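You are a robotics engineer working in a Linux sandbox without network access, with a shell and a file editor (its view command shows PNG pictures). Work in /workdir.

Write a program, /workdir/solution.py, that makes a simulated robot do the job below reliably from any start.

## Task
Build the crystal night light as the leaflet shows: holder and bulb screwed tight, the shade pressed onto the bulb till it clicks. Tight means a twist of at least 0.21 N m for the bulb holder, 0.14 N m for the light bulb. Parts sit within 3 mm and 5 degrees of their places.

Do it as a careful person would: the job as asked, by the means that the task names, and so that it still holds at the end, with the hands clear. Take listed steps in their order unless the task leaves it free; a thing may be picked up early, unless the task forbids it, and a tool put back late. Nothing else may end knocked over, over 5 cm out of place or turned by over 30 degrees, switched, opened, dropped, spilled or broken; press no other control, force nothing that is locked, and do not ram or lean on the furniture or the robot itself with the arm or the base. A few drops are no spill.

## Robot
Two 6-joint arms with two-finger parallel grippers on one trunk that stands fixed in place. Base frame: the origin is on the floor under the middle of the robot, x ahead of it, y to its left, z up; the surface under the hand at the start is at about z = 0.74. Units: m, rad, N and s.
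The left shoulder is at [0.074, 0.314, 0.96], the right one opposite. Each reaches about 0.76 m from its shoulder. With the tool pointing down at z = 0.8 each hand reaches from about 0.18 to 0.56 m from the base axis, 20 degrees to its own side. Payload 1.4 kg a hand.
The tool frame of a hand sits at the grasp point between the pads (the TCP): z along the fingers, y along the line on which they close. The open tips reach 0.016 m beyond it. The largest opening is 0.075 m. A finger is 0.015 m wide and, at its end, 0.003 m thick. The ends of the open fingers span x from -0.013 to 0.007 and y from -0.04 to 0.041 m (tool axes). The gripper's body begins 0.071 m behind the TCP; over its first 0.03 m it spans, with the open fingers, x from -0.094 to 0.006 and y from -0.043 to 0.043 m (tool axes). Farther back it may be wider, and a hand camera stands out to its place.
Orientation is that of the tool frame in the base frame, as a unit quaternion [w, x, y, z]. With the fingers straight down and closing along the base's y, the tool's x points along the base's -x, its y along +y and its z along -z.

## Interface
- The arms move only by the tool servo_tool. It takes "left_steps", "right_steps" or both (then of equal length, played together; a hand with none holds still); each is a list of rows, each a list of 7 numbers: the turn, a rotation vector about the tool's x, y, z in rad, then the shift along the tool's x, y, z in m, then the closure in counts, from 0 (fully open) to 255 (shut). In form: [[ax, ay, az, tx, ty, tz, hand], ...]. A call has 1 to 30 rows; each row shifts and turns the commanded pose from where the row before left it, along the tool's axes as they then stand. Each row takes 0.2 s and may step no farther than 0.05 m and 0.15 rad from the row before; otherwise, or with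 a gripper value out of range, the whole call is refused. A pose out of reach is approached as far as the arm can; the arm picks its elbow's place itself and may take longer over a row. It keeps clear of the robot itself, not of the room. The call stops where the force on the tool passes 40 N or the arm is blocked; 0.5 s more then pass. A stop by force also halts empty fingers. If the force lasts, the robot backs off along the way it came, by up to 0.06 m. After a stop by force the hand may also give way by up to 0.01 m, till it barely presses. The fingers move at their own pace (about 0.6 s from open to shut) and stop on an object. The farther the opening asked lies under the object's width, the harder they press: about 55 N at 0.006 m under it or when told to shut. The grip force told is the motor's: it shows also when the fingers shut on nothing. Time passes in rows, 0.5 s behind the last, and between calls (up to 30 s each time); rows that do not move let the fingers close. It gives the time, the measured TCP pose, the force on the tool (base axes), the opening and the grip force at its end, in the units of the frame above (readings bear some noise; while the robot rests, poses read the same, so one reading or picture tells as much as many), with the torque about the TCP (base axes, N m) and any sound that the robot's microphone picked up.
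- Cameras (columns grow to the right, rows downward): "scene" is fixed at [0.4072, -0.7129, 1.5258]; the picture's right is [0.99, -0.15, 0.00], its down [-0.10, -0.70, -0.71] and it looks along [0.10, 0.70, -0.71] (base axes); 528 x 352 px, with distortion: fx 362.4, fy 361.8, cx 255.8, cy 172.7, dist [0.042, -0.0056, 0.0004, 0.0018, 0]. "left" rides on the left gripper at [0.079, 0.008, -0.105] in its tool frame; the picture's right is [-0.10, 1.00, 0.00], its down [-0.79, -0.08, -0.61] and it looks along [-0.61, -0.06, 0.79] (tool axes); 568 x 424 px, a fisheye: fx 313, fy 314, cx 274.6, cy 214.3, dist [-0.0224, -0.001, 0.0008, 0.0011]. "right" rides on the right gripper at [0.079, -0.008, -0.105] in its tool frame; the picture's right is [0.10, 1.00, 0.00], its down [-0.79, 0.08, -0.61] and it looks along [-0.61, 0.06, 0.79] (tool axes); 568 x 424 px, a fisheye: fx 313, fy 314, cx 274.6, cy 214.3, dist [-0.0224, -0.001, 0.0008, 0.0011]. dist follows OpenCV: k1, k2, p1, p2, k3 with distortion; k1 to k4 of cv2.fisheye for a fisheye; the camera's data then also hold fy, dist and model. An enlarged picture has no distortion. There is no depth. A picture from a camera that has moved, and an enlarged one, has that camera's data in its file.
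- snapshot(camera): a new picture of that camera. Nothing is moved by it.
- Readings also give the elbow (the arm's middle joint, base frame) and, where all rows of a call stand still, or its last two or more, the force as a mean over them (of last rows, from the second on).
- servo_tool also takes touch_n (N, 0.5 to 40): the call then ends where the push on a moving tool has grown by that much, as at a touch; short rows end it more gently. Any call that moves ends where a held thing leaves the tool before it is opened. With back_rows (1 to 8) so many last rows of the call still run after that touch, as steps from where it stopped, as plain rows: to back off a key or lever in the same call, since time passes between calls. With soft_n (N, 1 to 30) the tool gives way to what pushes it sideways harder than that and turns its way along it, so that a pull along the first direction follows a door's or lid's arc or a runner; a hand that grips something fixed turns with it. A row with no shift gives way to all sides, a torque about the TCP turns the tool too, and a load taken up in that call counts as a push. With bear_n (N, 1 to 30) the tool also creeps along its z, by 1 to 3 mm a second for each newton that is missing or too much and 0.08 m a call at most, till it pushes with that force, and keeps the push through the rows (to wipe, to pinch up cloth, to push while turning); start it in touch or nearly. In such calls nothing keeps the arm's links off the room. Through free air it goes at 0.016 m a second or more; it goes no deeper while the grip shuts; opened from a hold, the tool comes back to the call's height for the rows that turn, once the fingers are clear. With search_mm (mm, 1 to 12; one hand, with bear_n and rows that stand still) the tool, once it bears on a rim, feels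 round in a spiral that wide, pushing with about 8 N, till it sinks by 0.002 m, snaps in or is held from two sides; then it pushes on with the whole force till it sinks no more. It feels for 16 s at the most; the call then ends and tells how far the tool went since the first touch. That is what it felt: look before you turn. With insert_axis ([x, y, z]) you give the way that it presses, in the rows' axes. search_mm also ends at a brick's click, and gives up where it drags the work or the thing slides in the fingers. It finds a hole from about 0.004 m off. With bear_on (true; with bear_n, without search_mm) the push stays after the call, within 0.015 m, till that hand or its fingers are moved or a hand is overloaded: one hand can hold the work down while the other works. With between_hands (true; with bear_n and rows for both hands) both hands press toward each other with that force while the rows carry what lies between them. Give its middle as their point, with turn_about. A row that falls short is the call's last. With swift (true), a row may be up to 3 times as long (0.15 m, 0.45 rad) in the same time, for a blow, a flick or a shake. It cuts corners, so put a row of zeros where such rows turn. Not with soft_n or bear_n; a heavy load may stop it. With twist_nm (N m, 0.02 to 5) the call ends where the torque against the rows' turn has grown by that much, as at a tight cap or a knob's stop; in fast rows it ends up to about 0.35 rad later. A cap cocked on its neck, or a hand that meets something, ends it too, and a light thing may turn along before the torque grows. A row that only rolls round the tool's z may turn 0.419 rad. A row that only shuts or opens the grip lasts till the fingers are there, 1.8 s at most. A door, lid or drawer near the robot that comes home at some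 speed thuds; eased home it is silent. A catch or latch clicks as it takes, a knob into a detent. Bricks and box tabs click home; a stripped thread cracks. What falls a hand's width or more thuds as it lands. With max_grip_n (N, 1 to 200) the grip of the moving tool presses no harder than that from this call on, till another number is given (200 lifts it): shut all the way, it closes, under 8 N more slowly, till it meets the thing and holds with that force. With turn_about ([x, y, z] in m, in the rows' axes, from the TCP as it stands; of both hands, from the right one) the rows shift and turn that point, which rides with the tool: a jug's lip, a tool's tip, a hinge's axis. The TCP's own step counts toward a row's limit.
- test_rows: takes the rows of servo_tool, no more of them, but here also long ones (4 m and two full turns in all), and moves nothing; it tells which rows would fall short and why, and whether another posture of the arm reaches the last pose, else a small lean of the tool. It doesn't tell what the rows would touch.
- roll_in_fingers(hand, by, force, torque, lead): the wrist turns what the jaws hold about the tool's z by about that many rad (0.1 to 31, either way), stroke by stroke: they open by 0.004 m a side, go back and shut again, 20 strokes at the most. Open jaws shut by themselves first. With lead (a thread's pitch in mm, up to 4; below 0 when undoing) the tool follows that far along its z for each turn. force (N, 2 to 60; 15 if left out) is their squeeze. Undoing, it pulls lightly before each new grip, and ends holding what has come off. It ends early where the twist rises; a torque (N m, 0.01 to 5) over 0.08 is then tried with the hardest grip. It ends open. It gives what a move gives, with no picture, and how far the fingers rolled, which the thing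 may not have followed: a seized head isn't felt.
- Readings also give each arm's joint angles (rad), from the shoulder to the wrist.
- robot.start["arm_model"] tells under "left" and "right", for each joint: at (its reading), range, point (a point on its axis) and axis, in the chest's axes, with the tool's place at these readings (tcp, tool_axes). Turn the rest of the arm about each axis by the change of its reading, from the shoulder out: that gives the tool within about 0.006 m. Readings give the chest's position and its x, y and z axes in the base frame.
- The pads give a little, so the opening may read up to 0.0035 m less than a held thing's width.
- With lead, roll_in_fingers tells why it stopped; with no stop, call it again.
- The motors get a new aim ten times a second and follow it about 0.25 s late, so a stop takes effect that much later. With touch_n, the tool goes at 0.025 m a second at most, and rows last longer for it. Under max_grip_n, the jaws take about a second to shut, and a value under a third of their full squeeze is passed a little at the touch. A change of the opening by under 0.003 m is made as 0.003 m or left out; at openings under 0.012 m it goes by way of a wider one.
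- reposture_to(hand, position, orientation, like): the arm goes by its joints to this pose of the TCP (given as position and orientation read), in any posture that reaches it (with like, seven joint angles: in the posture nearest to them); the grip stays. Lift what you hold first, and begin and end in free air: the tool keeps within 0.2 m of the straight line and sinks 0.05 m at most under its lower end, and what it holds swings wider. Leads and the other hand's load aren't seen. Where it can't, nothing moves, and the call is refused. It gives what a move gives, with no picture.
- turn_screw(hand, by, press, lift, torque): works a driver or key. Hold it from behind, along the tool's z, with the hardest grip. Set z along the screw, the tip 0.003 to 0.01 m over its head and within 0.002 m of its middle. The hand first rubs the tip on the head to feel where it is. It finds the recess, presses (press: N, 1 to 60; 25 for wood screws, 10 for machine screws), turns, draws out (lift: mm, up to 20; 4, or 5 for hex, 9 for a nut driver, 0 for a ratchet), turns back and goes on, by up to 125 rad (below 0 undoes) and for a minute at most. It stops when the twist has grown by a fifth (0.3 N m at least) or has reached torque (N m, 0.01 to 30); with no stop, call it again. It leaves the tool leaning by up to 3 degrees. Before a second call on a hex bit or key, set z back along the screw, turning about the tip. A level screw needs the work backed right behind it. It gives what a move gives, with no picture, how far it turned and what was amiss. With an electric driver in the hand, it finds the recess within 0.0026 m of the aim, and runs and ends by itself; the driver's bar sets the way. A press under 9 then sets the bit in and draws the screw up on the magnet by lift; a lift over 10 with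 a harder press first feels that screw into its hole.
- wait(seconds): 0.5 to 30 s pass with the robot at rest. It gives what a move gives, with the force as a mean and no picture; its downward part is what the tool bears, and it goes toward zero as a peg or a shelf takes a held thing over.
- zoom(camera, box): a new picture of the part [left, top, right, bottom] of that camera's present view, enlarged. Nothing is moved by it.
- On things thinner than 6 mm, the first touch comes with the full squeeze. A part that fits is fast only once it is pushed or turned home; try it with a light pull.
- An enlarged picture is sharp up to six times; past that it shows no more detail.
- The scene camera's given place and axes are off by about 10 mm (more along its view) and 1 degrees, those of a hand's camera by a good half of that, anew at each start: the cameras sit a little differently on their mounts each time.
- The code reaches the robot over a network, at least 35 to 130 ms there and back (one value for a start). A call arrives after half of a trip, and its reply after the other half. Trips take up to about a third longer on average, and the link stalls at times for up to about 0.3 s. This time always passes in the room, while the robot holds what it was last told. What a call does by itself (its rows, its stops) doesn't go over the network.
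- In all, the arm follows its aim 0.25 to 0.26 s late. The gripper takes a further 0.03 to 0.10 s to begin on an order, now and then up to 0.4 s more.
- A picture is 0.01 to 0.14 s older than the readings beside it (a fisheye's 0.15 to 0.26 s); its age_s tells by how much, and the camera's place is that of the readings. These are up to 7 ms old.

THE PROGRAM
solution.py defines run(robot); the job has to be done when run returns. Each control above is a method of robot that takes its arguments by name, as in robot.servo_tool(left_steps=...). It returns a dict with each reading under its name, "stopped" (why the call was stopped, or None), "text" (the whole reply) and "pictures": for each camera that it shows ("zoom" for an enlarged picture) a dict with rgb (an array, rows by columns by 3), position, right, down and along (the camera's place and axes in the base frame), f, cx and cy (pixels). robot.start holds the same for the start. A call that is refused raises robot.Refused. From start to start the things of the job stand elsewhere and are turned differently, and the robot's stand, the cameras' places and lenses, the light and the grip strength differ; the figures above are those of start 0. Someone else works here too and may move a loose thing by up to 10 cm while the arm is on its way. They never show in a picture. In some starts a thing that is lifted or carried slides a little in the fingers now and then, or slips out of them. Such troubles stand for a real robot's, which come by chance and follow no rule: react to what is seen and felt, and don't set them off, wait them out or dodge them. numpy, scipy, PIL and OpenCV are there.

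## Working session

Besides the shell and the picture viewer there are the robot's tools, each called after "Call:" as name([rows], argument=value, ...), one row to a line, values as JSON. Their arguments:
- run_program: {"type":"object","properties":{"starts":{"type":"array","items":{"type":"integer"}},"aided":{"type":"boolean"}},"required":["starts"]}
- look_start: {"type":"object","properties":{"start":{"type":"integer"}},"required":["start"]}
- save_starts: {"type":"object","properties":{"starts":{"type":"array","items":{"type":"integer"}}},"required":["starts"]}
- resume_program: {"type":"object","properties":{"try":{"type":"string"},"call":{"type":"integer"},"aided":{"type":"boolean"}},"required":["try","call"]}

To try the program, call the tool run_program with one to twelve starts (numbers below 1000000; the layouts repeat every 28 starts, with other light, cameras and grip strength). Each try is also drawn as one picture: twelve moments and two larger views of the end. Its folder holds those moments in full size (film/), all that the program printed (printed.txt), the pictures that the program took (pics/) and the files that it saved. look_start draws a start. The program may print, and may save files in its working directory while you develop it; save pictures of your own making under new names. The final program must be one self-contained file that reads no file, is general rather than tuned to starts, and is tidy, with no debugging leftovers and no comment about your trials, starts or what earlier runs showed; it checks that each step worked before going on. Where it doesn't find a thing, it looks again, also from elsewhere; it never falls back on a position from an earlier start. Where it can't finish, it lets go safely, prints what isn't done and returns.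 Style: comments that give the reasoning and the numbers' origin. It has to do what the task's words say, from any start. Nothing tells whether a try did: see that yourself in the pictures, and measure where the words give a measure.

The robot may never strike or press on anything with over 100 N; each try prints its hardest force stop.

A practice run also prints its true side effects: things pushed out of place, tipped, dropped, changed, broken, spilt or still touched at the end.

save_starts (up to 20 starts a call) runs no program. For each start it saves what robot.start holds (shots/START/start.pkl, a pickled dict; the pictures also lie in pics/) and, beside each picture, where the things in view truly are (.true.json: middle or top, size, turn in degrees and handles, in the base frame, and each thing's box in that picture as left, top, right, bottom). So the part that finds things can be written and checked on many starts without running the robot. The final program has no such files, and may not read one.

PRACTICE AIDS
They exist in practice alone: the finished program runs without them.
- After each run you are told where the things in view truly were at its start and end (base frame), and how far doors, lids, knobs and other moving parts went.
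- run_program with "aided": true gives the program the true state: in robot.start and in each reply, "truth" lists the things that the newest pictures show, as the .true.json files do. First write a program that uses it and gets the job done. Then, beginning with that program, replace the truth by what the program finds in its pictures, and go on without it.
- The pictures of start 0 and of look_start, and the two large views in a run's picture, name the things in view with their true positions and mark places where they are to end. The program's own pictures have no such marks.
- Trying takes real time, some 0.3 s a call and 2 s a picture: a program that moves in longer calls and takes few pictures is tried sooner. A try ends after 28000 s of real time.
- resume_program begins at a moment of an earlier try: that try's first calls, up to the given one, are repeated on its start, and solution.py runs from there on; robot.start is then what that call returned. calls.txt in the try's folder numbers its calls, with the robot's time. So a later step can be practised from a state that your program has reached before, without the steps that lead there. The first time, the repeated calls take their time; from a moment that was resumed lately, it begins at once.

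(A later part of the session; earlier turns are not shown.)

```bash
cd /workdir && cat src/c_view.py src/d_kin.py src/e_room.py
```

```text
# ----------------------------------------------------------------------------------------------
# Pictures and fitting
# ----------------------------------------------------------------------------------------------
class View:
    """A picture with its lens and its camera's pose (eye; axes as columns right, down, along)."""

    def __init__(self, picture, eye=None, axes=None):
        self.rgb = np.asarray(picture["rgb"])[..., :3].astype(np.float32)
        self.size = np.array(self.rgb.shape[1::-1])
        self.f = np.array([picture["f"], picture.get("fy", picture["f"])], float)
        self.c = np.array([picture["cx"], picture["cy"]], float)
        self.k = np.array(picture["dist"], float) if picture.get("model") == "fisheye" else None
        self.eye = np.array(picture["position"], float) if eye is None else eye
        self.axes = nearest_rotation(np.c_[picture["right"], picture["down"], picture["along"]]) if axes is None else axes
        self.free = cv2.erode((self.rgb.max(2) > 0).astype(np.uint8), np.ones((3, 3))) > 0
        self.free = cv2.morphologyEx(self.free.astype(np.uint8), cv2.MORPH_CLOSE, np.ones((15, 15))) > 0
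        self.q = self.tool = self.opening = None
        self.screens = []  # other things, which may stand in the way
        self.cache = {}

    def bend(self, t):
        return 1 + t ** 2 * (self.k[0] + t ** 2 * (self.k[1] + t ** 2 * (self.k[2] + t ** 2 * self.k[3])))

    def project(self, points):
        x = (np.asarray(points) - self.eye) @ self.axes
        if self.k is None:
            return x[..., :2] / np.maximum(x[..., 2:], 1e-3) * self.f + self.c
        r = np.hypot(x[..., :1], x[..., 1:2]) + 1e-12
        t = np.minimum(np.arctan2(r, x[..., 2:]), 1.5)
        return x[..., :2] / r * t * self.bend(t) * self.f + self.c

    def rays(self, pixels):
        x = (np.asarray(pixels, float) - self.c) / self.f
        if self.k is None:
            return unit(np.concatenate([x, np.ones_like(x[..., :1])], -1)) @ self.axes.T
        r = np.hypot(x[..., :1], x[..., 1:]) + 1e-12
        t = r
        for _ in range(4):
            t = r / self.bend(t)
        return np.concatenate([x / r * np.sin(t), np.cos(t)], -1) @ self.axes.T

    def scale(self, point):
        """Pixels to the metre at that point."""
        d = point - self.eye
        return self.f[0] / (norm(d) if self.k is not None else max(d @ self.axes[:, 2], 0.02))

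    def usable(self, pixels):
        u = np.round(pixels).astype(int)
        inside = np.all((u > 2) & (u < self.size - 3), -1)
        u = np.clip(u, 0, self.size - 1)
        return inside & self.free[u[..., 1], u[..., 0]]

    def covered(self, points):
        """Whether the camera's own hand is in the way of those points."""
        if self.tool is None:
            return np.zeros(points.shape[:-1], bool)
        x, eye = (points - self.tool[0]) @ self.tool[1], (self.eye - self.tool[0]) @ self.tool[1]
        way = x - eye
        # The fingers' sides toward the camera: 3 mm thick at the end, 8 mm at 15 mm behind the TCP.
        t = (0.007 - eye[0]) / np.minimum(way[..., 0], -1e-9)
        at = eye + t[..., None] * way
        out = np.abs(at[..., 1]) - self.opening / 2
        hidden = (t < 1) & (at[..., 2] < 0.017) & (out < np.interp(at[..., 2], [-0.05, -0.015, 0.016], [0.025, 0.0095, 0.0045]))
        hidden &= (out > -0.0005) | (at[..., 2] < -0.058)
        # Their pads, whose far edges slope back at 45 degrees.
        t = (np.sign(way[..., 1]) * (self.opening / 2 + 0.001) - eye[1]) / (way[..., 1] + 1e-12)
        at = eye + t[..., None] * way
        hidden |= (t > 0) & (t < 1) & (at[..., 2] < 0.017) & (at[..., 0] < 0.008) & (at[..., 0] > at[..., 2] - 0.026)
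        for other in self.screens:
            hidden |= other.shape.hides(points.reshape(-1, 3), self.eye, other.centre, other.axis).reshape(hidden.shape)
        return hidden

    def channels(self, blur):
        """Brightness and two colour differences."""
        if blur not in self.cache:
            r, g, b = cv2.split(cv2.GaussianBlur(self.rgb, (0, 0), blur))
            self.cache[blur] = cv2.merge([(r + g + b) / 3, 1.2 * (r - b), 1.2 * (g - (r + b) / 2)])
        return self.cache[blur]

    def directions(self, shrink, spread):
        """Edge directions as doubled-angle vectors, near unit length on any clear edge."""
        if (shrink, spread) not in self.cache:
            img = self.channels(0.7 * shrink)[::shrink, ::shrink]
            gx, gy = (cv2.Sobel(img, -1, *d) / (8 * img[..., :1] + 200) for d in ((1, 0), (0, 1)))
            field = np.dstack([(gx * gx - gy * gy).sum(2), 2 * (gx * gy).sum(2)])
            field /= (gx * gx + gy * gy).sum(2, keepdims=True) + 0.02 ** 2
            field *= self.free[::shrink, ::shrink, None]
            self.cache[shrink, spread] = cv2.GaussianBlur(field, (0, 0), spread)
        return self.cache[shrink, spread]

    def lines(self, shape, centre, axis, spacing):
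        """A part's outline in this picture: points, tangents, weights, pixels and normals."""
        points, tangents, weights = shape.outline(centre, axis, self.eye, spacing)
        u = self.project(points)
        t = unit(self.project(points + 1e-4 * tangents) - u)
        return points, tangents, weights, u, np.c_[-t[:, 1], t[:, 0]]

    def edges(self, u, normals, reach, blur):
        """Edge strength along each normal, at whole pixels from -reach to reach."""
        s = np.arange(-reach - 1, reach + 2)[None, :, None]
        along = np.c_[normals[:, 1], -normals[:, 0]][:, None] * 1.5 * blur
        grid = (u[:, None] + s * normals[:, None]).astype(np.float32)
        img = self.channels(blur)
        v = sum(cv2.remap(img, (grid + k * along).astype(np.float32), None, cv2.INTER_LINEAR,
                          borderMode=cv2.BORDER_REPLICATE) for k in (-1, 0, 1)) / 3
        contrast = np.linalg.norm(v[:, 2:] - v[:, :-2], axis=2) / (v[..., 0].mean(1, keepdims=True) + 25)
        return contrast * blur * self.usable(grid[:, 1:-1])


class Fit:
    """A part's pose as one picture shows it."""

    def __init__(self, shape, centre, axis, score=0.0, info=None, shown=1.0):
        self.shape, self.centre, self.axis = shape, np.array(centre, float), np.array(axis, float)
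        self.score, self.info, self.shown = score, info, shown


def search(view, shape, poses, radius, keep=3):
    """Slides the outline of each trial pose over the picture, up to radius (m) across the view."""
    scale = view.scale(poses[0][0])
    shrink = int(np.clip(scale * shape.radius / 22, 1, 6))
    pad = int(radius * scale / shrink) + 2
    field = view.directions(shrink, 0.9)
    found = []
    for centre, axis in poses:
        _, _, w, u, n = view.lines(shape, centre, axis, max(shape.reach / 14, 2 * shrink / scale))
        if len(u) < 8:
            continue
        cell = np.round(u / shrink).astype(int)
        lo, hi = cell.min(0), cell.max(0) + 1
        stamp = np.zeros((*(hi - lo)[::-1], 2), np.float32)
        np.add.at(stamp, (cell[:, 1] - lo[1], cell[:, 0] - lo[0]),
                  w[:, None] * np.c_[n[:, 0] ** 2 - n[:, 1] ** 2, 2 * n[:, 0] * n[:, 1]])
        if (hi - lo).max() > 900:
            continue
        window = cv2.warpAffine(field, np.float32([[1, 0, pad - lo[0]], [0, 1, pad - lo[1]]]),
                                tuple(int(x) for x in hi - lo + 2 * pad), flags=cv2.INTER_NEAREST)
        _, best, _, at = cv2.minMaxLoc(cv2.matchTemplate(window, stamp, cv2.TM_CCORR))
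        mid = view.project(centre)
        move = swing(view.rays(mid), view.rays(mid + (np.array(at) - pad) * shrink))
        found.append(Fit(shape, view.eye + move @ (centre - view.eye), move @ axis, best / w.sum()))
    return sorted(found, key=lambda f: -f.score)[:keep]


def refine(view, start, place=0.01, lean=0.2, first=0.0012):
    """Pulls the outline onto the edges.  place (m) and lean (rad) tie it to its starting pose."""
    shape, centre, axis = start.shape, start.centre.copy(), start.axis.copy()
    scale = view.scale(centre)
    fine = max(0.8, scale * 1.2e-4)
    blur = 0.7 if fine < 1 else 1.0
    info = None
    for width in np.r_[np.geomspace(max(first * scale, 1.5 * fine), fine, 7), fine]:
        points, tangents, w, u, n = view.lines(shape, centre, axis, max(shape.reach / 40, 2.5 / scale))
        ok = view.usable(u) & ~view.covered(points)
        shown = w[ok].sum() / max(w.sum(), 1)
        if ok.sum() < 12:
            return Fit(shape, centre, axis, 0.0, None, shown)
        points, tangents, w, u, n = points[ok], tangents[ok], w[ok], u[ok], n[ok]
        reach = int(2.5 * width) + 2
        g = view.edges(u, n, reach, blur)
        s = np.arange(1 - reach, reach)
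        peak = (g[:, 1:-1] >= g[:, :-2]) & (g[:, 1:-1] > g[:, 2:])
        merit = peak * g[:, 1:-1] ** 2 / (g[:, 1:-1] ** 2 + 0.025 ** 2) * np.exp(-0.25 * (s / width) ** 2)
        k, i = np.argmax(merit * g[:, 1:-1] ** 0.3, 1), np.arange(len(u))
        a, b, c = g[i, k], g[i, k + 1], g[i, k + 2]
        off = s[k] + np.clip(0.5 * (a - c) / (a - 2 * b + c - 1e-9), -0.5, 0.5)
        sure = merit[i, k] * np.exp(0.25 * (s[k] ** 2 - off ** 2) / width ** 2)

        # An edge point and the eye span a plane with the tangent; the model point belongs in it.
        plane = unit(np.cross(view.rays(u + off[:, None] * n), tangents))
        e = np.array(across(axis))
        jac = np.c_[plane, np.cross(points - centre, plane) @ e.T]
        gap = np.sum(plane * (points - view.eye), 1)
        weight = w * sure * (scale / width) ** 2 * min(1, 40 / len(u))
        info = jac.T @ (jac * weight[:, None])
        tie = np.array([place ** -2] * 3 + [lean ** -2] * 2)
        drift = np.r_[centre - start.centre, e @ cross(start.axis, axis)]
        step = -np.linalg.solve(info + np.diag(tie), jac.T @ (weight * gap) + tie * drift)
        centre, axis = centre + step[:3], turn(step[3:] @ e) @ axis
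    lift = np.zeros((5, 6))
    lift[:3, :3], lift[3:, 3:] = np.eye(3), e
    return Fit(shape, centre, axis, float(w @ sure / w.sum()), lift.T @ info @ lift, shown)


def mouths(view, fit):
    """The likeliest axes of a glass ball.  It bends all lines inside it, but the ring at its bore's
    nearer end shows true, as long as that lies within 54 degrees of the line of sight."""
    shape, toward = fit.shape, unit(view.eye - fit.centre)
    e = np.array(across(toward))
    axes = np.array(tilted(np.arange(0, 55, 2), 2)) @ np.r_[e, [toward]]
    a, phi = unit(np.cross(axes, e[0])), np.linspace(0, 2 * np.pi, 32, endpoint=False)[:, None]
    out = np.cos(phi) * a[:, None] + np.sin(phi) * np.cross(axes, a)[:, None]
    shrink = max(1, int(view.scale(fit.centre) * 0.00035))
    score = 0
    for radius, height in ((0.0055, shape.top - 0.001), (0.0065, shape.top)):
        u = view.project(fit.centre + axes[:, None] * height + radius * out)
        x, y = np.moveaxis(unit(np.roll(u, 1, 1) - np.roll(u, -1, 1)), 2, 0)
        field = cv2.remap(view.directions(shrink, 1.0), (u / shrink).astype(np.float32), None, cv2.INTER_LINEAR)
        score = score + np.mean(field[..., 0] * (y * y - x * x) - field[..., 1] * 2 * x * y, 1) / 2
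    found = []
    while len(found) < 4:
        found.append(Fit(shape, fit.centre, axes[score.argmax()], score.max()))
        score[axes @ found[-1].axis > np.cos(25 * DEG)] = -1
    return found


# ----------------------------------------------------------------------------------------------
# Kinematics.  The figures are the left arm's model from robot.start["arm_model"], turned back to
# zero readings; the right arm is its mirror image.
# ----------------------------------------------------------------------------------------------
JOINT_POINTS = np.array([[0.06, 0.3, 0.9191], [0.08, 0.3, 0.96], [0.08, 0.3, 1.224],
                         [0.02, 0.3, 1.469], [-0.0195, 0.3, 1.543], [0.02, 0.2648, 1.543]])
JOINT_AXES = np.array([[0, 0, -1.0], [0, 1, 0], [0, 1, 0], [0, 1, 0], [-1, 0, 0], [0, 1, 0]])
TCP_AT_ZERO = np.array([0.064, 0.1338, 1.543])
TOOL_AT_ZERO = np.array([[1.0, 0, 0], [0, 0, -1], [0, 1, 0]])
JOINT_LOW = np.array([-2.583, -1.536, 0.035, -1.536, 0.035, -2.059])
JOINT_HIGH = np.array([3.019, 2.059, 3.054, 1.536, 3.107, 2.059])
MIRROR = {"left": np.array([1.0, 1, 1]), "right": np.array([1.0, -1, 1])}
SKEW = np.array([np.cross(np.eye(3), a) for a in JOINT_AXES])


def forward(q, side):
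    """TCP, tool axes and joint points for one set of joint angles or for many."""
    q = np.asarray(q, float)
    rot = np.broadcast_to(np.eye(3), q.shape[:-1] + (3, 3))
    shift = np.zeros(q.shape[:-1] + (3,))
    points = []
    for i, (at, k) in enumerate(zip(JOINT_POINTS, SKEW)):
        points.append(rot @ at + shift)
        t = q[..., i, None, None]
        rot = rot @ (np.eye(3) + np.sin(t) * k + (1 - np.cos(t)) * (k @ k))
        shift = points[-1] - rot @ at
    m = MIRROR[side]
    return (rot @ TCP_AT_ZERO + shift) * m, rot @ TOOL_AT_ZERO * np.outer(m, m), np.stack(points, -2) * m


def inverse(p, rot, side):
    """Joint angles with the elbow up, for one pose or for many; NaN beyond the arm's length."""
    m = MIRROR[side]
    p, rot = np.asarray(p) * m, rot * np.outer(m, m)
    wrist = p - 0.044 * rot[..., 0] - 0.1662 * rot[..., 2] - [0.06, 0.3, 0.96]
    base = np.arctan2(wrist[..., 1], wrist[..., 0])
    c, s = np.cos(base)[..., None], np.sin(base)[..., None]
    out, side_way, up = c * rot[..., 0, :] + s * rot[..., 1, :], c * rot[..., 1, :] - s * rot[..., 0, :], rot[..., 2, :]
    bend = np.arctan2(out[..., 2], up[..., 2]) % (2 * np.pi)
    x = np.hypot(wrist[..., 0], wrist[..., 1]) - 0.074 * np.sin(bend) - 0.02
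    z = wrist[..., 2] - 0.074 * np.cos(bend)
    upper, fore = 0.264, np.hypot(0.06, 0.245)
    cos_elbow = (x * x + z * z - upper ** 2 - fore ** 2) / (2 * upper * fore)
    elbow = np.where(np.abs(cos_elbow) < 0.96, np.arccos(np.clip(cos_elbow, -1, 1)), np.nan)
    q2 = np.arctan2(x, z) - np.arctan2(fore * np.sin(elbow), upper + fore * cos_elbow)
    q3 = elbow + np.arctan2(0.06, 0.245)
    level = np.cos(bend)[..., None] * out - np.sin(bend)[..., None] * up
    return np.stack([-base, q2, q3, bend - q2 - q3, np.arccos(np.clip(-side_way[..., 2], -1, 1)),
                     np.arctan2(level[..., 1], level[..., 0])], -1)


def jacobian(q, side):
    """How the TCP shifts and the tool turns with each joint."""
    p, rot, _ = forward(q, side)
    ps, rots, _ = forward(q + 1e-5 * np.eye(6), side)
    return np.c_[ps - p, rotvec(rots @ rot.T)].T / 1e-5


def joint_room(q):
    """Distance to the nearest joint stop (rad); negative where a pose is out of reach."""
    return np.nan_to_num(np.minimum(q - JOINT_LOW, JOINT_HIGH - q).min(-1), nan=-1.0)


def attitude(yaw, lean):
    """Tool axes: the fingers lean from straight down toward the heading yaw, the camera under them."""
    return turn(UP * yaw) @ np.diag([-1.0, 1, -1]) @ turn([0, -lean, 0])


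def friction_lag(q):
    """How far each joint trails its command (rad).  The lag grows with the weight on the joint."""
    tcp, rot, points = forward(q, "left")
    out = np.stack([np.cos(q[..., 0]), -np.sin(q[..., 0]), 0 * q[..., 0]], -1)
    hand = tcp - rot @ [0.044, 0, 0.1]
    shoulder = np.abs(np.sum((0.5 * hand + 0.5 * points[..., 2, :] - points[..., 1, :]) * out, -1))
    wrist = np.abs(np.sum((hand - points[..., 3, :]) * out, -1))
    one = np.ones_like(wrist)
    return np.stack([0.008 * one, 0.005 + 0.06 * shoulder, 0.016 * one, 0.010 + 0.16 * wrist,
                     0.013 * one, 0.012 * one], -1)


# Measured with the hand's camera against small steps of each joint (rad): half the play between
# a reading and its link, and how far a joint that breaks loose may miss its aim.
PLAY = np.array([3.2, 1.2, 1.0, 1.2, 1.5, 1.0]) * 1e-3
JUMP = np.array([1.2, 3, 4, 4, 4, 2]) * 1e-3
# A joint pulls toward its command like a spring (N m/rad); one that trails by 0.24 rad counts as blocked.
STIFFNESS = np.array([80.0, 80, 80, 10, 10, 10])
MOST_LEAD = 0.225


# ----------------------------------------------------------------------------------------------
# Calibration.  The readings come from the motors, so each arm is modelled with an offset at each
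# joint, a shift of its base and an error in its camera's mount (15 numbers).  They are fitted to
# everything the camera has seen: things that stand still, the table's level and the fingertips.
# ----------------------------------------------------------------------------------------------
class Mark:
    """Stands for a thing as long as it stays in one place, whose height is known within doubt (m)."""

    def __init__(self, height, doubt):
        self.height, self.doubt = height, doubt


class Calibration:
    # Expected sizes of the errors, from the robot's description: 2 to 6 degrees and some
    # millimetres at the fingertips; 6 mm and 0.6 degrees at the camera.
    SPREAD = np.r_[np.array([1.0, 2, 2, 3.5, 3, 3]) * DEG, [0.008] * 3, [0.007] * 3, [0.7 * DEG] * 3]
    MIDDLE = np.array([0, 0.1, 1.9, 1.14, 1.57, 0])

    def __init__(self, side, mount_place, mount_axes):
        self.side, self.mount_place, self.mount_axes = side, mount_place, mount_axes
        self.set(np.zeros(15))
        self.sightings, self.plumbs, self.tips = [], [], []

    def set(self, x):
        self.x = x
        self.shift = x[6:9] + forward(self.MIDDLE, self.side)[0] - forward(self.MIDDLE + x[:6], self.side)[0]
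        self.eye, self.axes = self.mount_place + x[9:12], turn(x[12:]) @ self.mount_axes

    def tool(self, q):
        p, rot, _ = forward(q + self.x[:6], self.side)
        return p + self.shift, rot

    def joints(self, p, rot):
        return inverse(p - self.shift, rot, self.side) - self.x[:6]

    def camera(self, q):
        p, rot = self.tool(q)
        return p + rot @ self.eye, rot @ self.axes

    def readings(self, picture):
        """The joint readings behind a picture; its camera pose has more digits than they do."""
        rot = nearest_rotation(np.c_[picture["right"], picture["down"], picture["along"]]) @ self.mount_axes.T
        return inverse(picture["position"] - rot @ self.mount_place, rot, self.side)

    def note(self, view, fit, mark):
        """Files a sighting of a thing that stands at the same place as long as it has this mark."""
        spread = np.linalg.inv(fit.info + np.diag([0.02 ** -2] * 3 + [0.1 ** -2] * 3))[:3, :3]
        d = fit.centre - view.eye
        # The joints' play leaves about 0.6 mm; an edge may lie 0.8 px off, which tells on the distance.
        far = 0.005 + 0.8 / (fit.shape.radius * view.scale(fit.centre))
        spread = spread + 0.0006 ** 2 * np.eye(3) + far ** 2 * np.outer(d, d)
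        root = np.linalg.cholesky(np.linalg.inv(view.axes.T @ spread @ view.axes)).T
        self.sightings.append((view.q, view.axes.T @ d, root, mark))
        if fit.shape is FOOT:
            # The foot stands plumb, which tells how the camera is tilted.
            spread = np.linalg.inv(fit.info + np.diag([0.02 ** -2] * 3 + [0.1 ** -2] * 3))[3:, 3:]
            t = np.cross(np.eye(3), fit.axis) @ view.axes
            root = np.linalg.cholesky(np.linalg.inv(t.T @ spread @ t + 0.006 ** 2 * np.eye(3))).T
            self.plumbs.append((view.q, view.axes.T @ fit.axis, root))

    def forget(self, mark):
        self.sightings = [row for row in self.sightings if row[3] is not mark]

    def solve(self):
        """Refits the model; gives the place of each mark."""
        def columns(rows, *shapes):
            return [np.array([row[i] for row in rows]).reshape(-1, *shape) for i, shape in enumerate(shapes)]

        marks = list(dict.fromkeys(row[3] for row in self.sightings))
        index = np.array([marks.index(row[3]) for row in self.sightings], int)
        height, doubt = columns([(m.height, m.doubt) for m in marks], (), ())
        q, seen, root = columns(self.sightings, (6,), (3,), (3, 3))
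        plumb_q, plumb, plumb_root = columns(self.plumbs, (6,), (3,), (3, 3))
        tip, tip_ray = columns(self.tips, (3,), (3,))

        def misfit(x):
            self.set(x[:15])
            eye, axes = self.camera(q)
            places = x[15:].reshape(-1, 3)
            gap = np.einsum("nij,nj->ni", root, np.einsum("nji,nj->ni", axes, places[index] - eye) - seen)
            lean = np.einsum("nij,nj->ni", plumb_root, self.camera(plumb_q)[1][:, 2] - plumb)
            fingers = (unit((tip - self.eye) @ self.axes) - tip_ray) / 0.002
            soft = np.r_[gap.ravel(), lean.ravel(), (places[:, 2] - height) / doubt]  # a misfit among these counts little
            return np.r_[soft / (1 + (soft / 2.5) ** 2) ** 0.25, fingers.ravel(), x[:15] / self.SPREAD]

        eye, axes = self.camera(q)
        guess = eye + np.einsum("nij,nj->ni", axes, seen)
        start = np.concatenate([self.x] + [np.median(guess[index == i], 0) for i in range(len(marks))])
        result = least_squares(misfit, start, x_scale=np.r_[self.SPREAD, [0.005] * 3 * len(marks)], max_nfev=40)
        self.set(result.x[:15])
        return dict(zip(marks, result.x[15:].reshape(-1, 3)))


# ----------------------------------------------------------------------------------------------
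# The room: what stands where, and how near the hand comes to it
# ----------------------------------------------------------------------------------------------
TABLE = 0.74
BOARD = 0.008  # thickness of the two parts boards

# Each shape as rounded drums (radius, bottom, top, rounding; mm), for keeping clear of it.
SOLIDS = {
    COLLAR: [(17, -6, 6, 1)], LARGE_BALL: [(23, -23, 23, 23)], BEAD: [(12, -6, 6, 1)],
    SMALL_BALL: [(18.5, -18.5, 18.5, 18.5)], DISH: [(34, -11, -5, 1), (11, -11, 11, 0)],
    SLEEVE: [(11, -19, 19, 0)], HOLDER: [(15, -19, 19, 0)], BULB: [(21, -7, 35, 21), (8, -35, 0, 2)],
    FOOT: [(52, 0, 18, 2), (25, 0, 27, 5), (5, 0, 196, 0)],
    SHADE: [(62, -47, -10, 0), (52, -10, 30, 0), (7.3, 0, 47, 1)],
}


class Thing:
    """A part in its place; score tells how well it was recognised there, and is 0 once it is lost."""

    def __init__(self, shape, centre, axis, score=1.0):
        self.shape, self.centre, self.axis = shape, np.array(centre, float), np.array(axis, float)
        self.score, self.mark = score, None

    def distance(self, points):
        rel = points - self.centre
        z = rel @ self.axis
        r = np.sqrt(np.maximum(np.sum(rel * rel, -1) - z * z, 0))
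        best = np.inf
        for radius, lo, hi, soft in np.array(SOLIDS[self.shape]) * 1e-3:
            a, b = r - radius + soft, np.abs(z - (lo + hi) / 2) - (hi - lo) / 2 + soft
            best = np.minimum(best, np.hypot(np.maximum(a, 0), np.maximum(b, 0)) + np.minimum(np.maximum(a, b), 0) - soft)
        return best


class Box:
    def __init__(self, centre, half, yaw=0.0):
        self.centre, self.half, self.axes = np.array(centre, float), np.array(half, float), turn(UP * yaw)

    def distance(self, points):
        d = np.abs((points - self.centre) @ self.axes) - self.half
        return np.linalg.norm(np.maximum(d, 0), axis=-1) + np.minimum(d.max(-1), 0)

    def outside(self, points):
        """Distance from its outline, seen from above; negative over it."""
        d = (np.abs((points - self.centre) @ self.axes) - self.half)[..., :2]
        return np.linalg.norm(np.maximum(d, 0), axis=-1) + np.minimum(d.max(-1), 0)


class Room:
    def __init__(self):
        self.things, self.boards, self.studs, self.front = {}, [], [], 0.0
        # The robot's own beam, trunk and shoulders, as far out as test_rows keeps the hand from them.
        self.walls = [Box([0, 0, 0.822], [0.171, 0.435, 0.027]), Box([0, 0, 0.7], [0.045, 0.18, 0.37]),
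                      Box([0.02, 0.3, 0.93], [0.085, 0.08, 0.045]), Box([0.02, -0.3, 0.93], [0.085, 0.08, 0.045])]

    def level(self, point):
        """Height of the surface under a point."""
        return TABLE + BOARD * any(b.outside(point) < 0 for b in self.boards)

    def rest_height(self, thing):
        """The height that a resting thing's middle must have, and how sure that is."""
        shape = thing.shape
        if shape is FOOT:
            return TABLE, 0.0005
        out = min([b.outside(thing.centre) for b in self.boards], default=1)
        if shape.radius < abs(out) and out < 0.1:
            return self.level(thing.centre) + shape.depth(thing.axis) - 0.0005, 0.0012
        return TABLE + BOARD / 2 + shape.depth(thing.axis), 0.005

    def floor_distance(self, points):
        return np.min([points[..., 2] - TABLE] + [b.distance(points) for b in self.boards], 0)

    def distance(self, points, skip=()):
        """Distance to all that stands on the table and the boards."""
        others = [t for s, t in self.things.items() if s not in skip] + self.studs + self.walls
        return np.min([np.ones(points.shape[:-1])] + [t.distance(points) for t in others], 0)


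# The hand as spheres (x, y, z, radius; mm, tool axes).  A finger's y counts from its pad.
FINGER = np.array([(4.5, 1.5, 14.5, 1.5), (-4.5, 1.5, 14.5, 1.5), (4.5, 2, 6, 2.5), (-11, 2, 6, 2.5), (4, 3, -5, 3.5),
                   (-8, 3, -5, 3.5), (-20, 3, -5, 3.5), (2, 5, -20, 6), (-15, 5, -20, 6), (-32, 5, -20, 6),
                   (0, 10, -38, 10), (-28, 10, -38, 10), (-55, 10, -38, 10), (-3, 11, -56, 13),
                   (-42, 11, -56, 13), (-78, 11, -58, 13)]) * 1e-3
BODY = np.array([(x, y, -81, 16) for x in (-79, -56, -33, -9) for y in (-30, -10, 10, 30)]
                + [(-44, 0, -118, 40), (-44, 0, -160, 40), (20, 0, -118, 10), (45, 0, -118, 10),
                   (68, 0, -115, 12), (84, 0, -111, 19)]) * 1e-3
TIPS = np.tile(np.arange(len(FINGER)) < 7, 2)  # the spheres that come near the surface in a grasp


def hand_spheres(opening):
    fingers = np.r_[FINGER, FINGER]
    fingers[:, 1] = (fingers[:, 1] + opening / 2) * np.repeat([1, -1], len(FINGER))
    return np.r_[fingers, BODY]
```

```bash
cd /workdir && cat src/f_arm.py src/g_eyes.py
```

```text
# ----------------------------------------------------------------------------------------------
# An arm with its gripper and camera
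# ----------------------------------------------------------------------------------------------
class Trouble(Exception):
    """A step did not work; the caller may try again another way."""


class Lost(Trouble):
    """A thing is not where it was believed to be."""

    def __init__(self, shape):
        super().__init__("the %s is not where it was" % shape.name)
        self.shape = shape


class Grip:
    """How a part is taken: where on its axis (m), how wide it is there, how hard (N), at which leans
    of the fingers against its axis it can go on the lamp, and its tilt when it lies (degrees)."""

    def __init__(self, place, width, force, leans, either_end=False, lying=0):
        self.place, self.width, self.force, self.either_end = place, width, force, either_end
        self.leans, self.lying = np.array(leans) * DEG, lying * DEG
        self.opening = min(WIDEST, width + 0.014)


WIDEST = 0.075
CLEAR_SIGHT = leaning(17 * DEG, np.pi)  # the middle of the camera's view past its fingers (tool axes)
GRIPS = {
    COLLAR: Grip(0.0, 0.034, 14, (20, 70)),
    LARGE_BALL: Grip(0.0, 0.046, 14, (20, 80), True),
    BEAD: Grip(0.001, 0.024, 12, (20, 80), True),
    SMALL_BALL: Grip(0.0, 0.037, 12, (20, 90), True),
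    DISH: Grip(0.004, 0.022, 14, (20, 60)),
    SLEEVE: Grip(0.004, 0.022, 12, (20, 110), True, lying=90),
    HOLDER: Grip(0.003, 0.030, 15, (25, 100), lying=90),
    BULB: Grip(0.0142, 0.0418, 12, (25, 100), lying=72),
    SHADE: Grip(0.040, 0.0145, 30, (30, 70)),
}


class Hold:
    """A thing in the fingers, with its centre and axis in tool axes."""

    def __init__(self, thing, centre, axis):
        self.thing, self.centre, self.axis = thing, centre, axis


def lean_of(axis):
    """Angle between a part's axis (tool axes) and the fingers, positive away from the camera."""
    return np.arctan2(-axis[..., 0], -axis[..., 2])


def hold_at(thing, lean, place, seat):
    """The hold at that lean in which the point at that place on the thing's axis lies at seat (tool axes)."""
    axis = attitude(0, lean).T @ UP
    return Hold(thing, seat - place * axis, axis)


def upright(hold, centre, yaw):
    """Tool pose with that heading that holds the part upright at centre."""
    rot = attitude(yaw, lean_of(hold.axis))
    rot = swing(rot @ hold.axis, UP) @ rot
    return centre - rot @ hold.centre, rot


def closure_for(opening):
    return int(np.clip(round(255 * (1 - opening / WIDEST)), 0, 255))


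class Arm:
    def __init__(self, robot, side, room):
        self.robot, self.side, self.room = robot, side, room
        self.q, self.heard = np.delete(robot.start[side + "_joint angles"], 2), ""
        self.read(robot.start)
        self.command = self.q.copy()
        self.closure, self.held, self.other = 0, None, None
        self.nudges = 0
        picture = robot.start["pictures"][side]
        p, rot, _ = forward(self.q, side)
        axes = nearest_rotation(np.c_[picture["right"], picture["down"], picture["along"]])
        self.cal = Calibration(side, rot.T @ (picture["position"] - p), rot.T @ axes)
        self.lens = View(picture)

    def read(self, reply):
        self.reply = reply
        reading = np.delete(reply[self.side + "_joint angles"], 2)  # the third reading is a dummy
        self.slack = np.clip(reading - self.q, -PLAY, PLAY)
        self.q = reading - self.slack
        self.opening = reply[self.side + "_gripper_width"]
        self.heard += str(reply.get("heard") or "")

    def pose(self):
        return self.cal.tool(self.q)

    def heading(self, point):
        """The direction from the arm's first joint to a point."""
        return float(np.arctan2(point[1] - 0.3 * MIRROR[self.side][1], point[0] - 0.06))

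    def span(self, points):
        """Distance of points from the first joint's axis."""
        return np.hypot(points[..., 0] - 0.06, points[..., 1] - 0.3 * MIRROR[self.side][1])

    def reach(self, p, rot, room=0.04):
        q = self.cal.joints(p, rot)
        if np.any(joint_room(q) < room):
            raise Trouble("out of reach")
        return q

    # ---- moving ----
    def send(self, commands, rest=1, pause=0, may_stop=False, **options):
        """Plays joint commands as servo rows, with still rows before and after; tells whether all ran."""
        commands = [self.command] * (1 + pause) + list(commands)
        commands += commands[-1:] * rest
        p, rot, _ = forward(commands, self.side)
        rows = [[*map(float, rotvec(rot[i].T @ rot[i + 1])), *map(float, rot[i].T @ (p[i + 1] - p[i])), self.closure]
                for i in range(len(p) - 1)]
        for i in range(0, len(rows), 30):  # a call takes 30 rows
            reply = self.robot.servo_tool(**{self.side + "_steps": rows[i:i + 30]}, **options)
            self.read(reply)
            self.other.read(reply)
            self.command = commands[min(i + 30, len(rows))]
            cut = reply["stopped"] or any("out of reach" in key for key in reply)
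            if cut:
                # This sets the commands of both arms to where they stand.
                self.command, self.other.command = self.q.copy(), self.other.q.copy()
            self.feel_load(reply["stopped"] or "")
            if reply["stopped"] and not may_stop:
                raise Trouble("the %s arm was stopped: %s" % (self.side, reply["stopped"]))
            if cut:
                return False
        return True

    def feel_load(self, stopped):
        """Raises Lost if the thing is no longer between the fingers (whose pads give 3.5 mm)."""
        if self.held and (self.opening < GRIPS[self.held.thing.shape].width - 0.006 or "left the tool" in stopped):
            thing = self.unload()
            thing.centre[2] = TABLE + thing.shape.reach
            raise Lost(thing.shape)

    def unload(self):
        """Notes that the thing in the hand stays where it is now."""
        hold, (p, rot) = self.held, self.pose()
        hold.thing.centre, hold.thing.axis, self.held = p + rot @ hold.centre, rot @ hold.axis, None
        return hold.thing

    def relax(self):
        """Takes the command back to where the arm stands, so that it no longer pushes."""
        self.send(list(np.linspace(self.command, self.q, 10)[1:]), may_stop=True)

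    def follow(self, path, step=0.04, swing_step=0.14, rest=1, **options):
        """Takes the joints along a path.  Each command leads its joint by the friction's lag."""
        at, lead, commands = self.q, self.command - self.q, [self.command]
        for q in path:
            move, lag = q - at, friction_lag(q)
            way = np.sign(move)
            sliding = (lead * way > 0.6 * lag) & (lead * way < 1.6 * lag + 0.004) & (np.abs(move) < 0.03)
            moves = np.abs(move) > 0.0015
            lead = np.where(moves & ~sliding, way * lag, lead)
            at = np.where(moves, q, at)
            commands.append(at + lead)
        fine = np.concatenate([np.linspace(a, b, 41)[1:] for a, b in zip(commands, commands[1:])])
        fine = np.r_[[self.command], fine]
        p, rot, _ = forward(fine, self.side)
        turned = np.linalg.norm(np.diff(rot, axis=0), axis=(1, 2)) / np.sqrt(2)
        rows = np.r_[0, np.cumsum(np.maximum(np.linalg.norm(np.diff(p, axis=0), axis=1) / step, turned / swing_step) + 1e-9)]
        marks = np.linspace(0, rows[-1], int(np.ceil(rows[-1])) + 1)[1:]
        return self.send(list(np.array([np.interp(marks, rows, j) for j in fine.T]).T), rest, **options)

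    def straight(self, p, rot, pivot=np.zeros(3)):
        """Joint path on which the point pivot (tool axes) goes straight to its place at that pose."""
        p0, rot0 = self.pose()
        a, b, spin = p0 + rot0 @ pivot, p + rot @ pivot, rotvec(rot @ rot0.T)
        share = np.linspace(0, 1, 2 + int(max(norm(b - a) / 0.012, norm(spin) / 0.08)))[1:]
        rots = np.array([turn(s * spin) @ rot0 for s in share])
        return self.reach(a + share[:, None] * (b - a) - rots @ pivot, rots, 0.0)

    def line(self, p, rot=None, step=0.025, pivot=np.zeros(3), **options):
        return self.follow(self.straight(p, self.pose()[1] if rot is None else rot, pivot), step, **options)

    def settle(self, p, rot, point=np.zeros(3), level=0.0008, height=0.0012, tilt=0.025, tries=8):
        """Nudges the hand till its point (tool axes) is that near its place at the pose.

        A joint that moves at all moves by jumps, so each nudge uses the joints that do least harm.
        """
        def miss(q):
            now, axes = self.cal.tool(q)
            return np.r_[(p + rot @ point - now - axes @ point) / [level, level, height], rotvec(rot @ axes.T) / tilt]

        def worst(e):
            return max(norm(e[:2]), abs(e[2]), norm(e[3:]))

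        for _ in range(tries):
            e = miss(self.q)
            if worst(e) < 1:
                break
            jac = np.array([e - miss(self.q + 1e-3 * d) for d in np.eye(6)]).T / 1e-3
            lead, lag = self.command - self.q, friction_lag(self.q)
            options = []
            for bits in range(1, 64):
                used = (bits >> np.arange(6)) % 2
                move = np.linalg.lstsq(jac * used, e, rcond=1e-6)[0] * used
                rest = e - jac @ move
                doubt = jac * used * JUMP * np.where(move * lead > 0, 1, 1.4)
                options.append((worst(rest) > 0.6, rest @ rest + np.sum(doubt ** 2), bits, move))
            move = min(options)[3]
            way = np.sign(move)
            goal = np.where(way, self.q + move + way * np.maximum(lead * way + 0.0005, 0.8 * lag), self.command)
            if not self.send(list(np.linspace(self.command, goal, 3 + int(np.abs(move).max() / 0.03))[1:])):
                break
            self.nudges += 1
        return worst(miss(self.q))

    def grip(self, opening, force=None):
        """Opens to that width or, given a force (N), shuts on what lies between the fingers."""
        self.closure = 255 if force else closure_for(opening)
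        self.send([], rest=1, **({"max_grip_n": force} if force else {}))

    # ---- keeping clear ----
    def spheres(self, q, opening=None, load=True):
        """Centres and radii of the spheres that cover the hand, its load, wrist and forearm."""
        p, rot, joints = forward(q + self.cal.x[:6], self.side)
        hand = hand_spheres(self.opening if opening is None else opening)
        if self.held and load:
            hold, shape = self.held, self.held.thing.shape
            e = np.array(across(hold.axis))
            for radius, lo, hi, soft in np.array(SOLIDS[shape]) * 1e-3:
                size = min(radius, (hi - lo) / 2)
                ring = np.r_[e, -e, (e + e[::-1] * [[1], [-1]]) * 0.707, -(e + e[::-1] * [[1], [-1]]) * 0.707]
                for z in (lo + size, hi - size):
                    hand = np.r_[hand, np.c_[hold.centre + z * hold.axis + ring * (radius - size), [size] * 8]]
        centres = p[..., None, :] + np.einsum("...ij,nj->...ni", rot, hand[:, :3])
        share = np.array([0, 0.25, 0.5, 0.75])[:, None]
        links = np.concatenate([joints[..., 4:5, :], joints[..., 3:4, :] * (1 - share) + joints[..., 2:3, :] * share], -2)
        return np.concatenate([centres, links], -2) + self.cal.shift, np.r_[hand[:, 3], [0.04] * 5]

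    def clearance(self, q, opening=None, skip=(), load=True):
        centres, radii = self.spheres(q, opening, load)
        skip = list(skip) + ([self.held.thing.shape] if self.held else [])
        d = np.minimum(self.room.floor_distance(centres), self.room.distance(centres, skip))
        theirs, sizes = self.other.spheres(self.other.q)
        big = sizes > 0.012
        d = np.minimum(d, (np.linalg.norm(centres[..., None, :] - theirs[big], axis=-1) - sizes[big] - 0.015).min(-1))
        return (d - radii).min(-1)

    def route(self, goal, margin=0.03):
        """Joint waypoints to the goal that keep the margin, but for a cone round each end."""
        ends = np.array([self.q, goal])
        spare, (places, rots) = self.clearance(ends), self.cal.tool(ends)

        def shortfall(stops):
            q = np.concatenate([np.linspace(a, b, 3 + int(np.abs(b - a).max() / 0.06)) for a, b in zip(stops, stops[1:])])
            away = np.linalg.norm(self.cal.tool(q)[0][:, None] - places, axis=2)
            return float(np.max(np.minimum(margin, (spare - 0.004 + 0.15 * away).min(1)) - self.clearance(q)))

        def raised(k):
            """The end itself, and poses over it that are in reach, leaning more where they must."""
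            found = [[]]
            for height in (places[k][2] + 0.05, 0.9, 1.0, 1.08):
                for tip in (0.0, 0.3, 0.6):
                    q = self.cal.joints(np.r_[places[k][:2], height], rots[k] @ turn([0, -tip, 0]))
                    if height > places[k][2] + 0.02 and joint_room(q) > 0.05:
                        found.append([q])
                        break
            return found

        between = [[]] + [[self.cal.joints(np.array([0.06, 0.3 * MIRROR[self.side][1], z]) + 0.33 * leaning(np.pi / 2, -b), attitude(-b, 0.7))]
                          for z in (1.02, 1.12) for b in (ends[:, 0].mean() * MIRROR[self.side][1],)]
        ways = [[self.q] + a + m + b + [goal] for a in raised(0) for b in raised(1) for m in between]
        ways.sort(key=lambda w: np.abs(np.diff(w, axis=0) * [2, 2, 2, 1, 1, 0.5]).max(1).sum() + 0.1 * len(w))
        best, least = None, np.inf
        for way in ways:
            short = shortfall(way)
            if short < least:
                best, least = way, short
            if least <= 0:
                break
        if least > 0.6 * margin:
            raise Trouble("no clear way")
        return best[1:]

    def travel(self, goal, step=0.04, rest=1):
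        stops = self.route(goal)
        for q in stops:
            if not self.follow([q], step, rest=rest if q is stops[-1] else 0):
                raise Trouble("the arm was stopped on its way")
        # The command can't be read back.  A miss that friction doesn't explain means it is elsewhere.
        miss, lag = self.q - goal, friction_lag(goal)
        self.command = self.command + miss - np.clip(miss, -lag, lag)

    def park(self):
        """Moves the hand out to the side, well over the table and clear of the other arm."""
        mirror = MIRROR[self.side]
        q = self.reach(np.array([0.25, 0.52, 1.0]) * mirror, attitude(0.8 * mirror[1], 0.5))
        if np.abs(q - self.q).max() > 0.1:
            self.travel(q)

    # ---- seeing ----
    def view(self, picture):
        q = self.cal.readings(picture) - self.slack
        view = View(picture, *self.cal.camera(q))
        view.q, view.opening = q, self.opening
        view.tool = self.cal.tool(q)
        return view

    def snapshot(self):
        return self.view(self.robot.snapshot(camera=self.side)["pictures"][self.side])

    def aim(self, points):
        """Where points lie in the camera's whole picture as the arm now stands."""
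        self.lens.eye, self.lens.axes = self.cal.camera(self.q)
        return self.lens.project(points)

    def sees(self, point):
        """Whether a point is near and in the part of the picture that the hand leaves free."""
        p, rot = self.pose()
        sight = rot.T @ (point - p) - self.cal.eye
        return norm(sight) < 0.35 and angle(sight, CLEAR_SIGHT) < 22 * DEG

    def zoom(self, centre, radius):
        """An enlarged picture of the ball of that radius round the centre."""
        u = self.aim(centre)
        half = np.clip(radius * self.lens.scale(centre), 48, 200)  # 48 px is six times enlarged
        if np.any(np.abs(u - self.lens.size / 2) > self.lens.size / 2 + half / 2):
            raise Trouble("out of the camera's view")
        u = np.clip(u, half, self.lens.size - half)
        box = [int(x) for x in np.r_[np.round(u) - int(half), np.round(u) + int(half)]]
        return self.view(self.robot.zoom(camera=self.side, box=box)["pictures"]["zoom"])


# ----------------------------------------------------------------------------------------------
# Close looks: at the fingertips, at a thing whose place is about known, at what the hand holds
# ----------------------------------------------------------------------------------------------
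class Eyes:
    def __init__(self, robot):
        self.robot, self.room = robot, Room()
        self.left, self.right = Arm(robot, "left", self.room), Arm(robot, "right", self.room)
        self.left.other, self.right.other = self.right, self.left
        self.lamp = [FOOT]  # what has been put together so far

    def say(self, *words):
        pass

    def show(self, view, fits, *words, quiet=False):
        pass

    def truth(self, *shapes):
        pass

    def shift_lamp(self, point):
        """Notes that the lamp's axis runs through that point."""
        for shape in self.lamp:
            thing = self.room.things[shape]
            thing.centre = np.r_[point[:2], thing.centre[2]]

    def find_fingertips(self, arm):
        """Tells the calibration in which directions the camera sees the ends of its own fingers."""
        found = []
        for sign in (-1, 1):
            corner = Fingertip.CORNER + [0, sign * arm.opening / 2, 0]
            p, rot = arm.pose()
            view = arm.zoom(p + rot @ (corner - [0.005, 0, 0.008]), 0.032)
            (p, rot), view.tool = view.tool, None
            fit = self.match(view, Fingertip(rot, sign), p + rot @ corner, [UP], 0.022, 1e-4)
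            self.show(view, [fit], "tip", rot.T @ (fit.centre - p - rot @ corner) * 1000)
            if fit.score < 0.8:
                return
            found.append((corner, unit(fit.centre - view.eye) @ view.axes))
        arm.cal.tips += found

    def close_up(self, arm, shape, centre, doubt):
        """An enlarged picture of a part, which knows the things that may hide some of it."""
        view, things = arm.zoom(centre, 1.1 * shape.size + doubt), dict(self.room.things)
        for hand in (arm, arm.other):
            if hand.held:
                (p, rot), held = hand.pose(), hand.held.thing.shape
                things[held] = Thing(held, p + rot @ hand.held.centre, rot @ hand.held.axis)
        sight, own = np.linspace(view.eye, centre, 30), FOOT if shape in (ROD, SHAFT) else shape
        view.screens = [t for s, t in things.items() if s is not own and t.distance(sight).min() < shape.size]
        return view

    def match(self, view, shape, centre, axes, doubt, lean=0.15):
        """The best fit of a part that lies within doubt (m) of centre with one of those axes."""
        d = centre - view.eye
        steps = int(doubt / norm(d) / 0.05 + 0.5)
        poses = [(centre + d * 0.05 * k, a) for k in sorted(range(-steps, steps + 1), key=abs) for a in axes]
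        fits = [refine(view, f, max(doubt / 2, 0.002), lean) for f in search(view, shape, poses, doubt)]
        return max(fits, key=lambda f: f.score * min(1, f.shown / 0.6), default=Fit(shape, centre, axes[0]))

    def measure(self, arm, thing, doubt=0.008, least=0.5):
        """Looks closely at a thing that stands about where it is believed to, and takes the new pose."""
        shape = thing.shape
        view = self.close_up(arm, shape, thing.centre, doubt)
        tilt_known = shape in self.lamp or shape in BALLS  # a ball's axis doesn't show from the side
        fit = self.match(view, shape, thing.centre, [thing.axis], doubt, 0.03 if tilt_known else 0.15)
        self.show(view, [fit], "measure", (fit.centre - thing.centre) * 1000, angle(fit.axis, thing.axis) / DEG)
        if fit.score < least or fit.shown < 0.35:
            raise Lost(FOOT if shape in self.lamp else shape)
        thing.centre = fit.centre
        if shape in self.lamp:
            self.shift_lamp(fit.centre)
        elif not tilt_known:
            thing.axis = fit.axis
        return fit

    def find_rod(self, arm, tip, doubt):
        """The place of the rod's tip."""
        view = self.close_up(arm, ROD, tip - 0.014 * UP, doubt)
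        fit = self.match(view, ROD, tip, [UP], doubt, 0.02)
        # The long shaft fits at any height, so try several for the tip.
        starts = [Fit(ROD, np.r_[fit.centre[:2], tip[2] + dz], UP) for dz in (-0.003, -0.0015, 0, 0.0015, 0.003)]
        fit = max([fit] + [refine(view, f, 0.003, 0.02) for f in starts], key=lambda f: f.score)
        self.show(view, [fit], "rod", (fit.centre - tip) * 1000, fit.axis[:2] / DEG)
        if fit.score < 0.65:
            raise Lost(FOOT)
        self.shift_lamp(fit.centre)
        return fit.centre

    def check_hold(self, arm, doubt=0.005):
        """Measures how the part sits in the fingers; gives how far it has shifted there."""
        hold, (p, rot) = arm.held, arm.pose()
        shape = hold.thing.shape
        view = arm.zoom(p + rot @ hold.centre, 1.1 * shape.reach + doubt)
        p, rot = view.tool

        def look(swings, wide):
            return self.match(view, shape, p + rot @ hold.centre, [rot @ turn([0, a, 0]) @ hold.axis for a in swings], wide)

        fit = look((0, -0.15, 0.15), doubt)
        if fit.score < 0.6:  # it may have slid, or swung about the line between the pads
            wide = look(np.arange(-4, 5) * 0.15, 0.012)
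            fit = wide if wide.score > fit.score + 0.08 else fit
        centre, axis = rot.T @ (fit.centre - p), rot.T @ fit.axis
        self.show(view, [fit], "hold", (centre - hold.centre) * 1000, angle(axis, hold.axis) / DEG, centre * 1000, lean_of(axis) / DEG, axis[1] / DEG)
        if fit.score < 0.4:
            raise Trouble("the %s is not seen in the fingers" % shape.name)
        shift, hold.centre, hold.axis = norm(centre - hold.centre), centre, axis
        return shift
```

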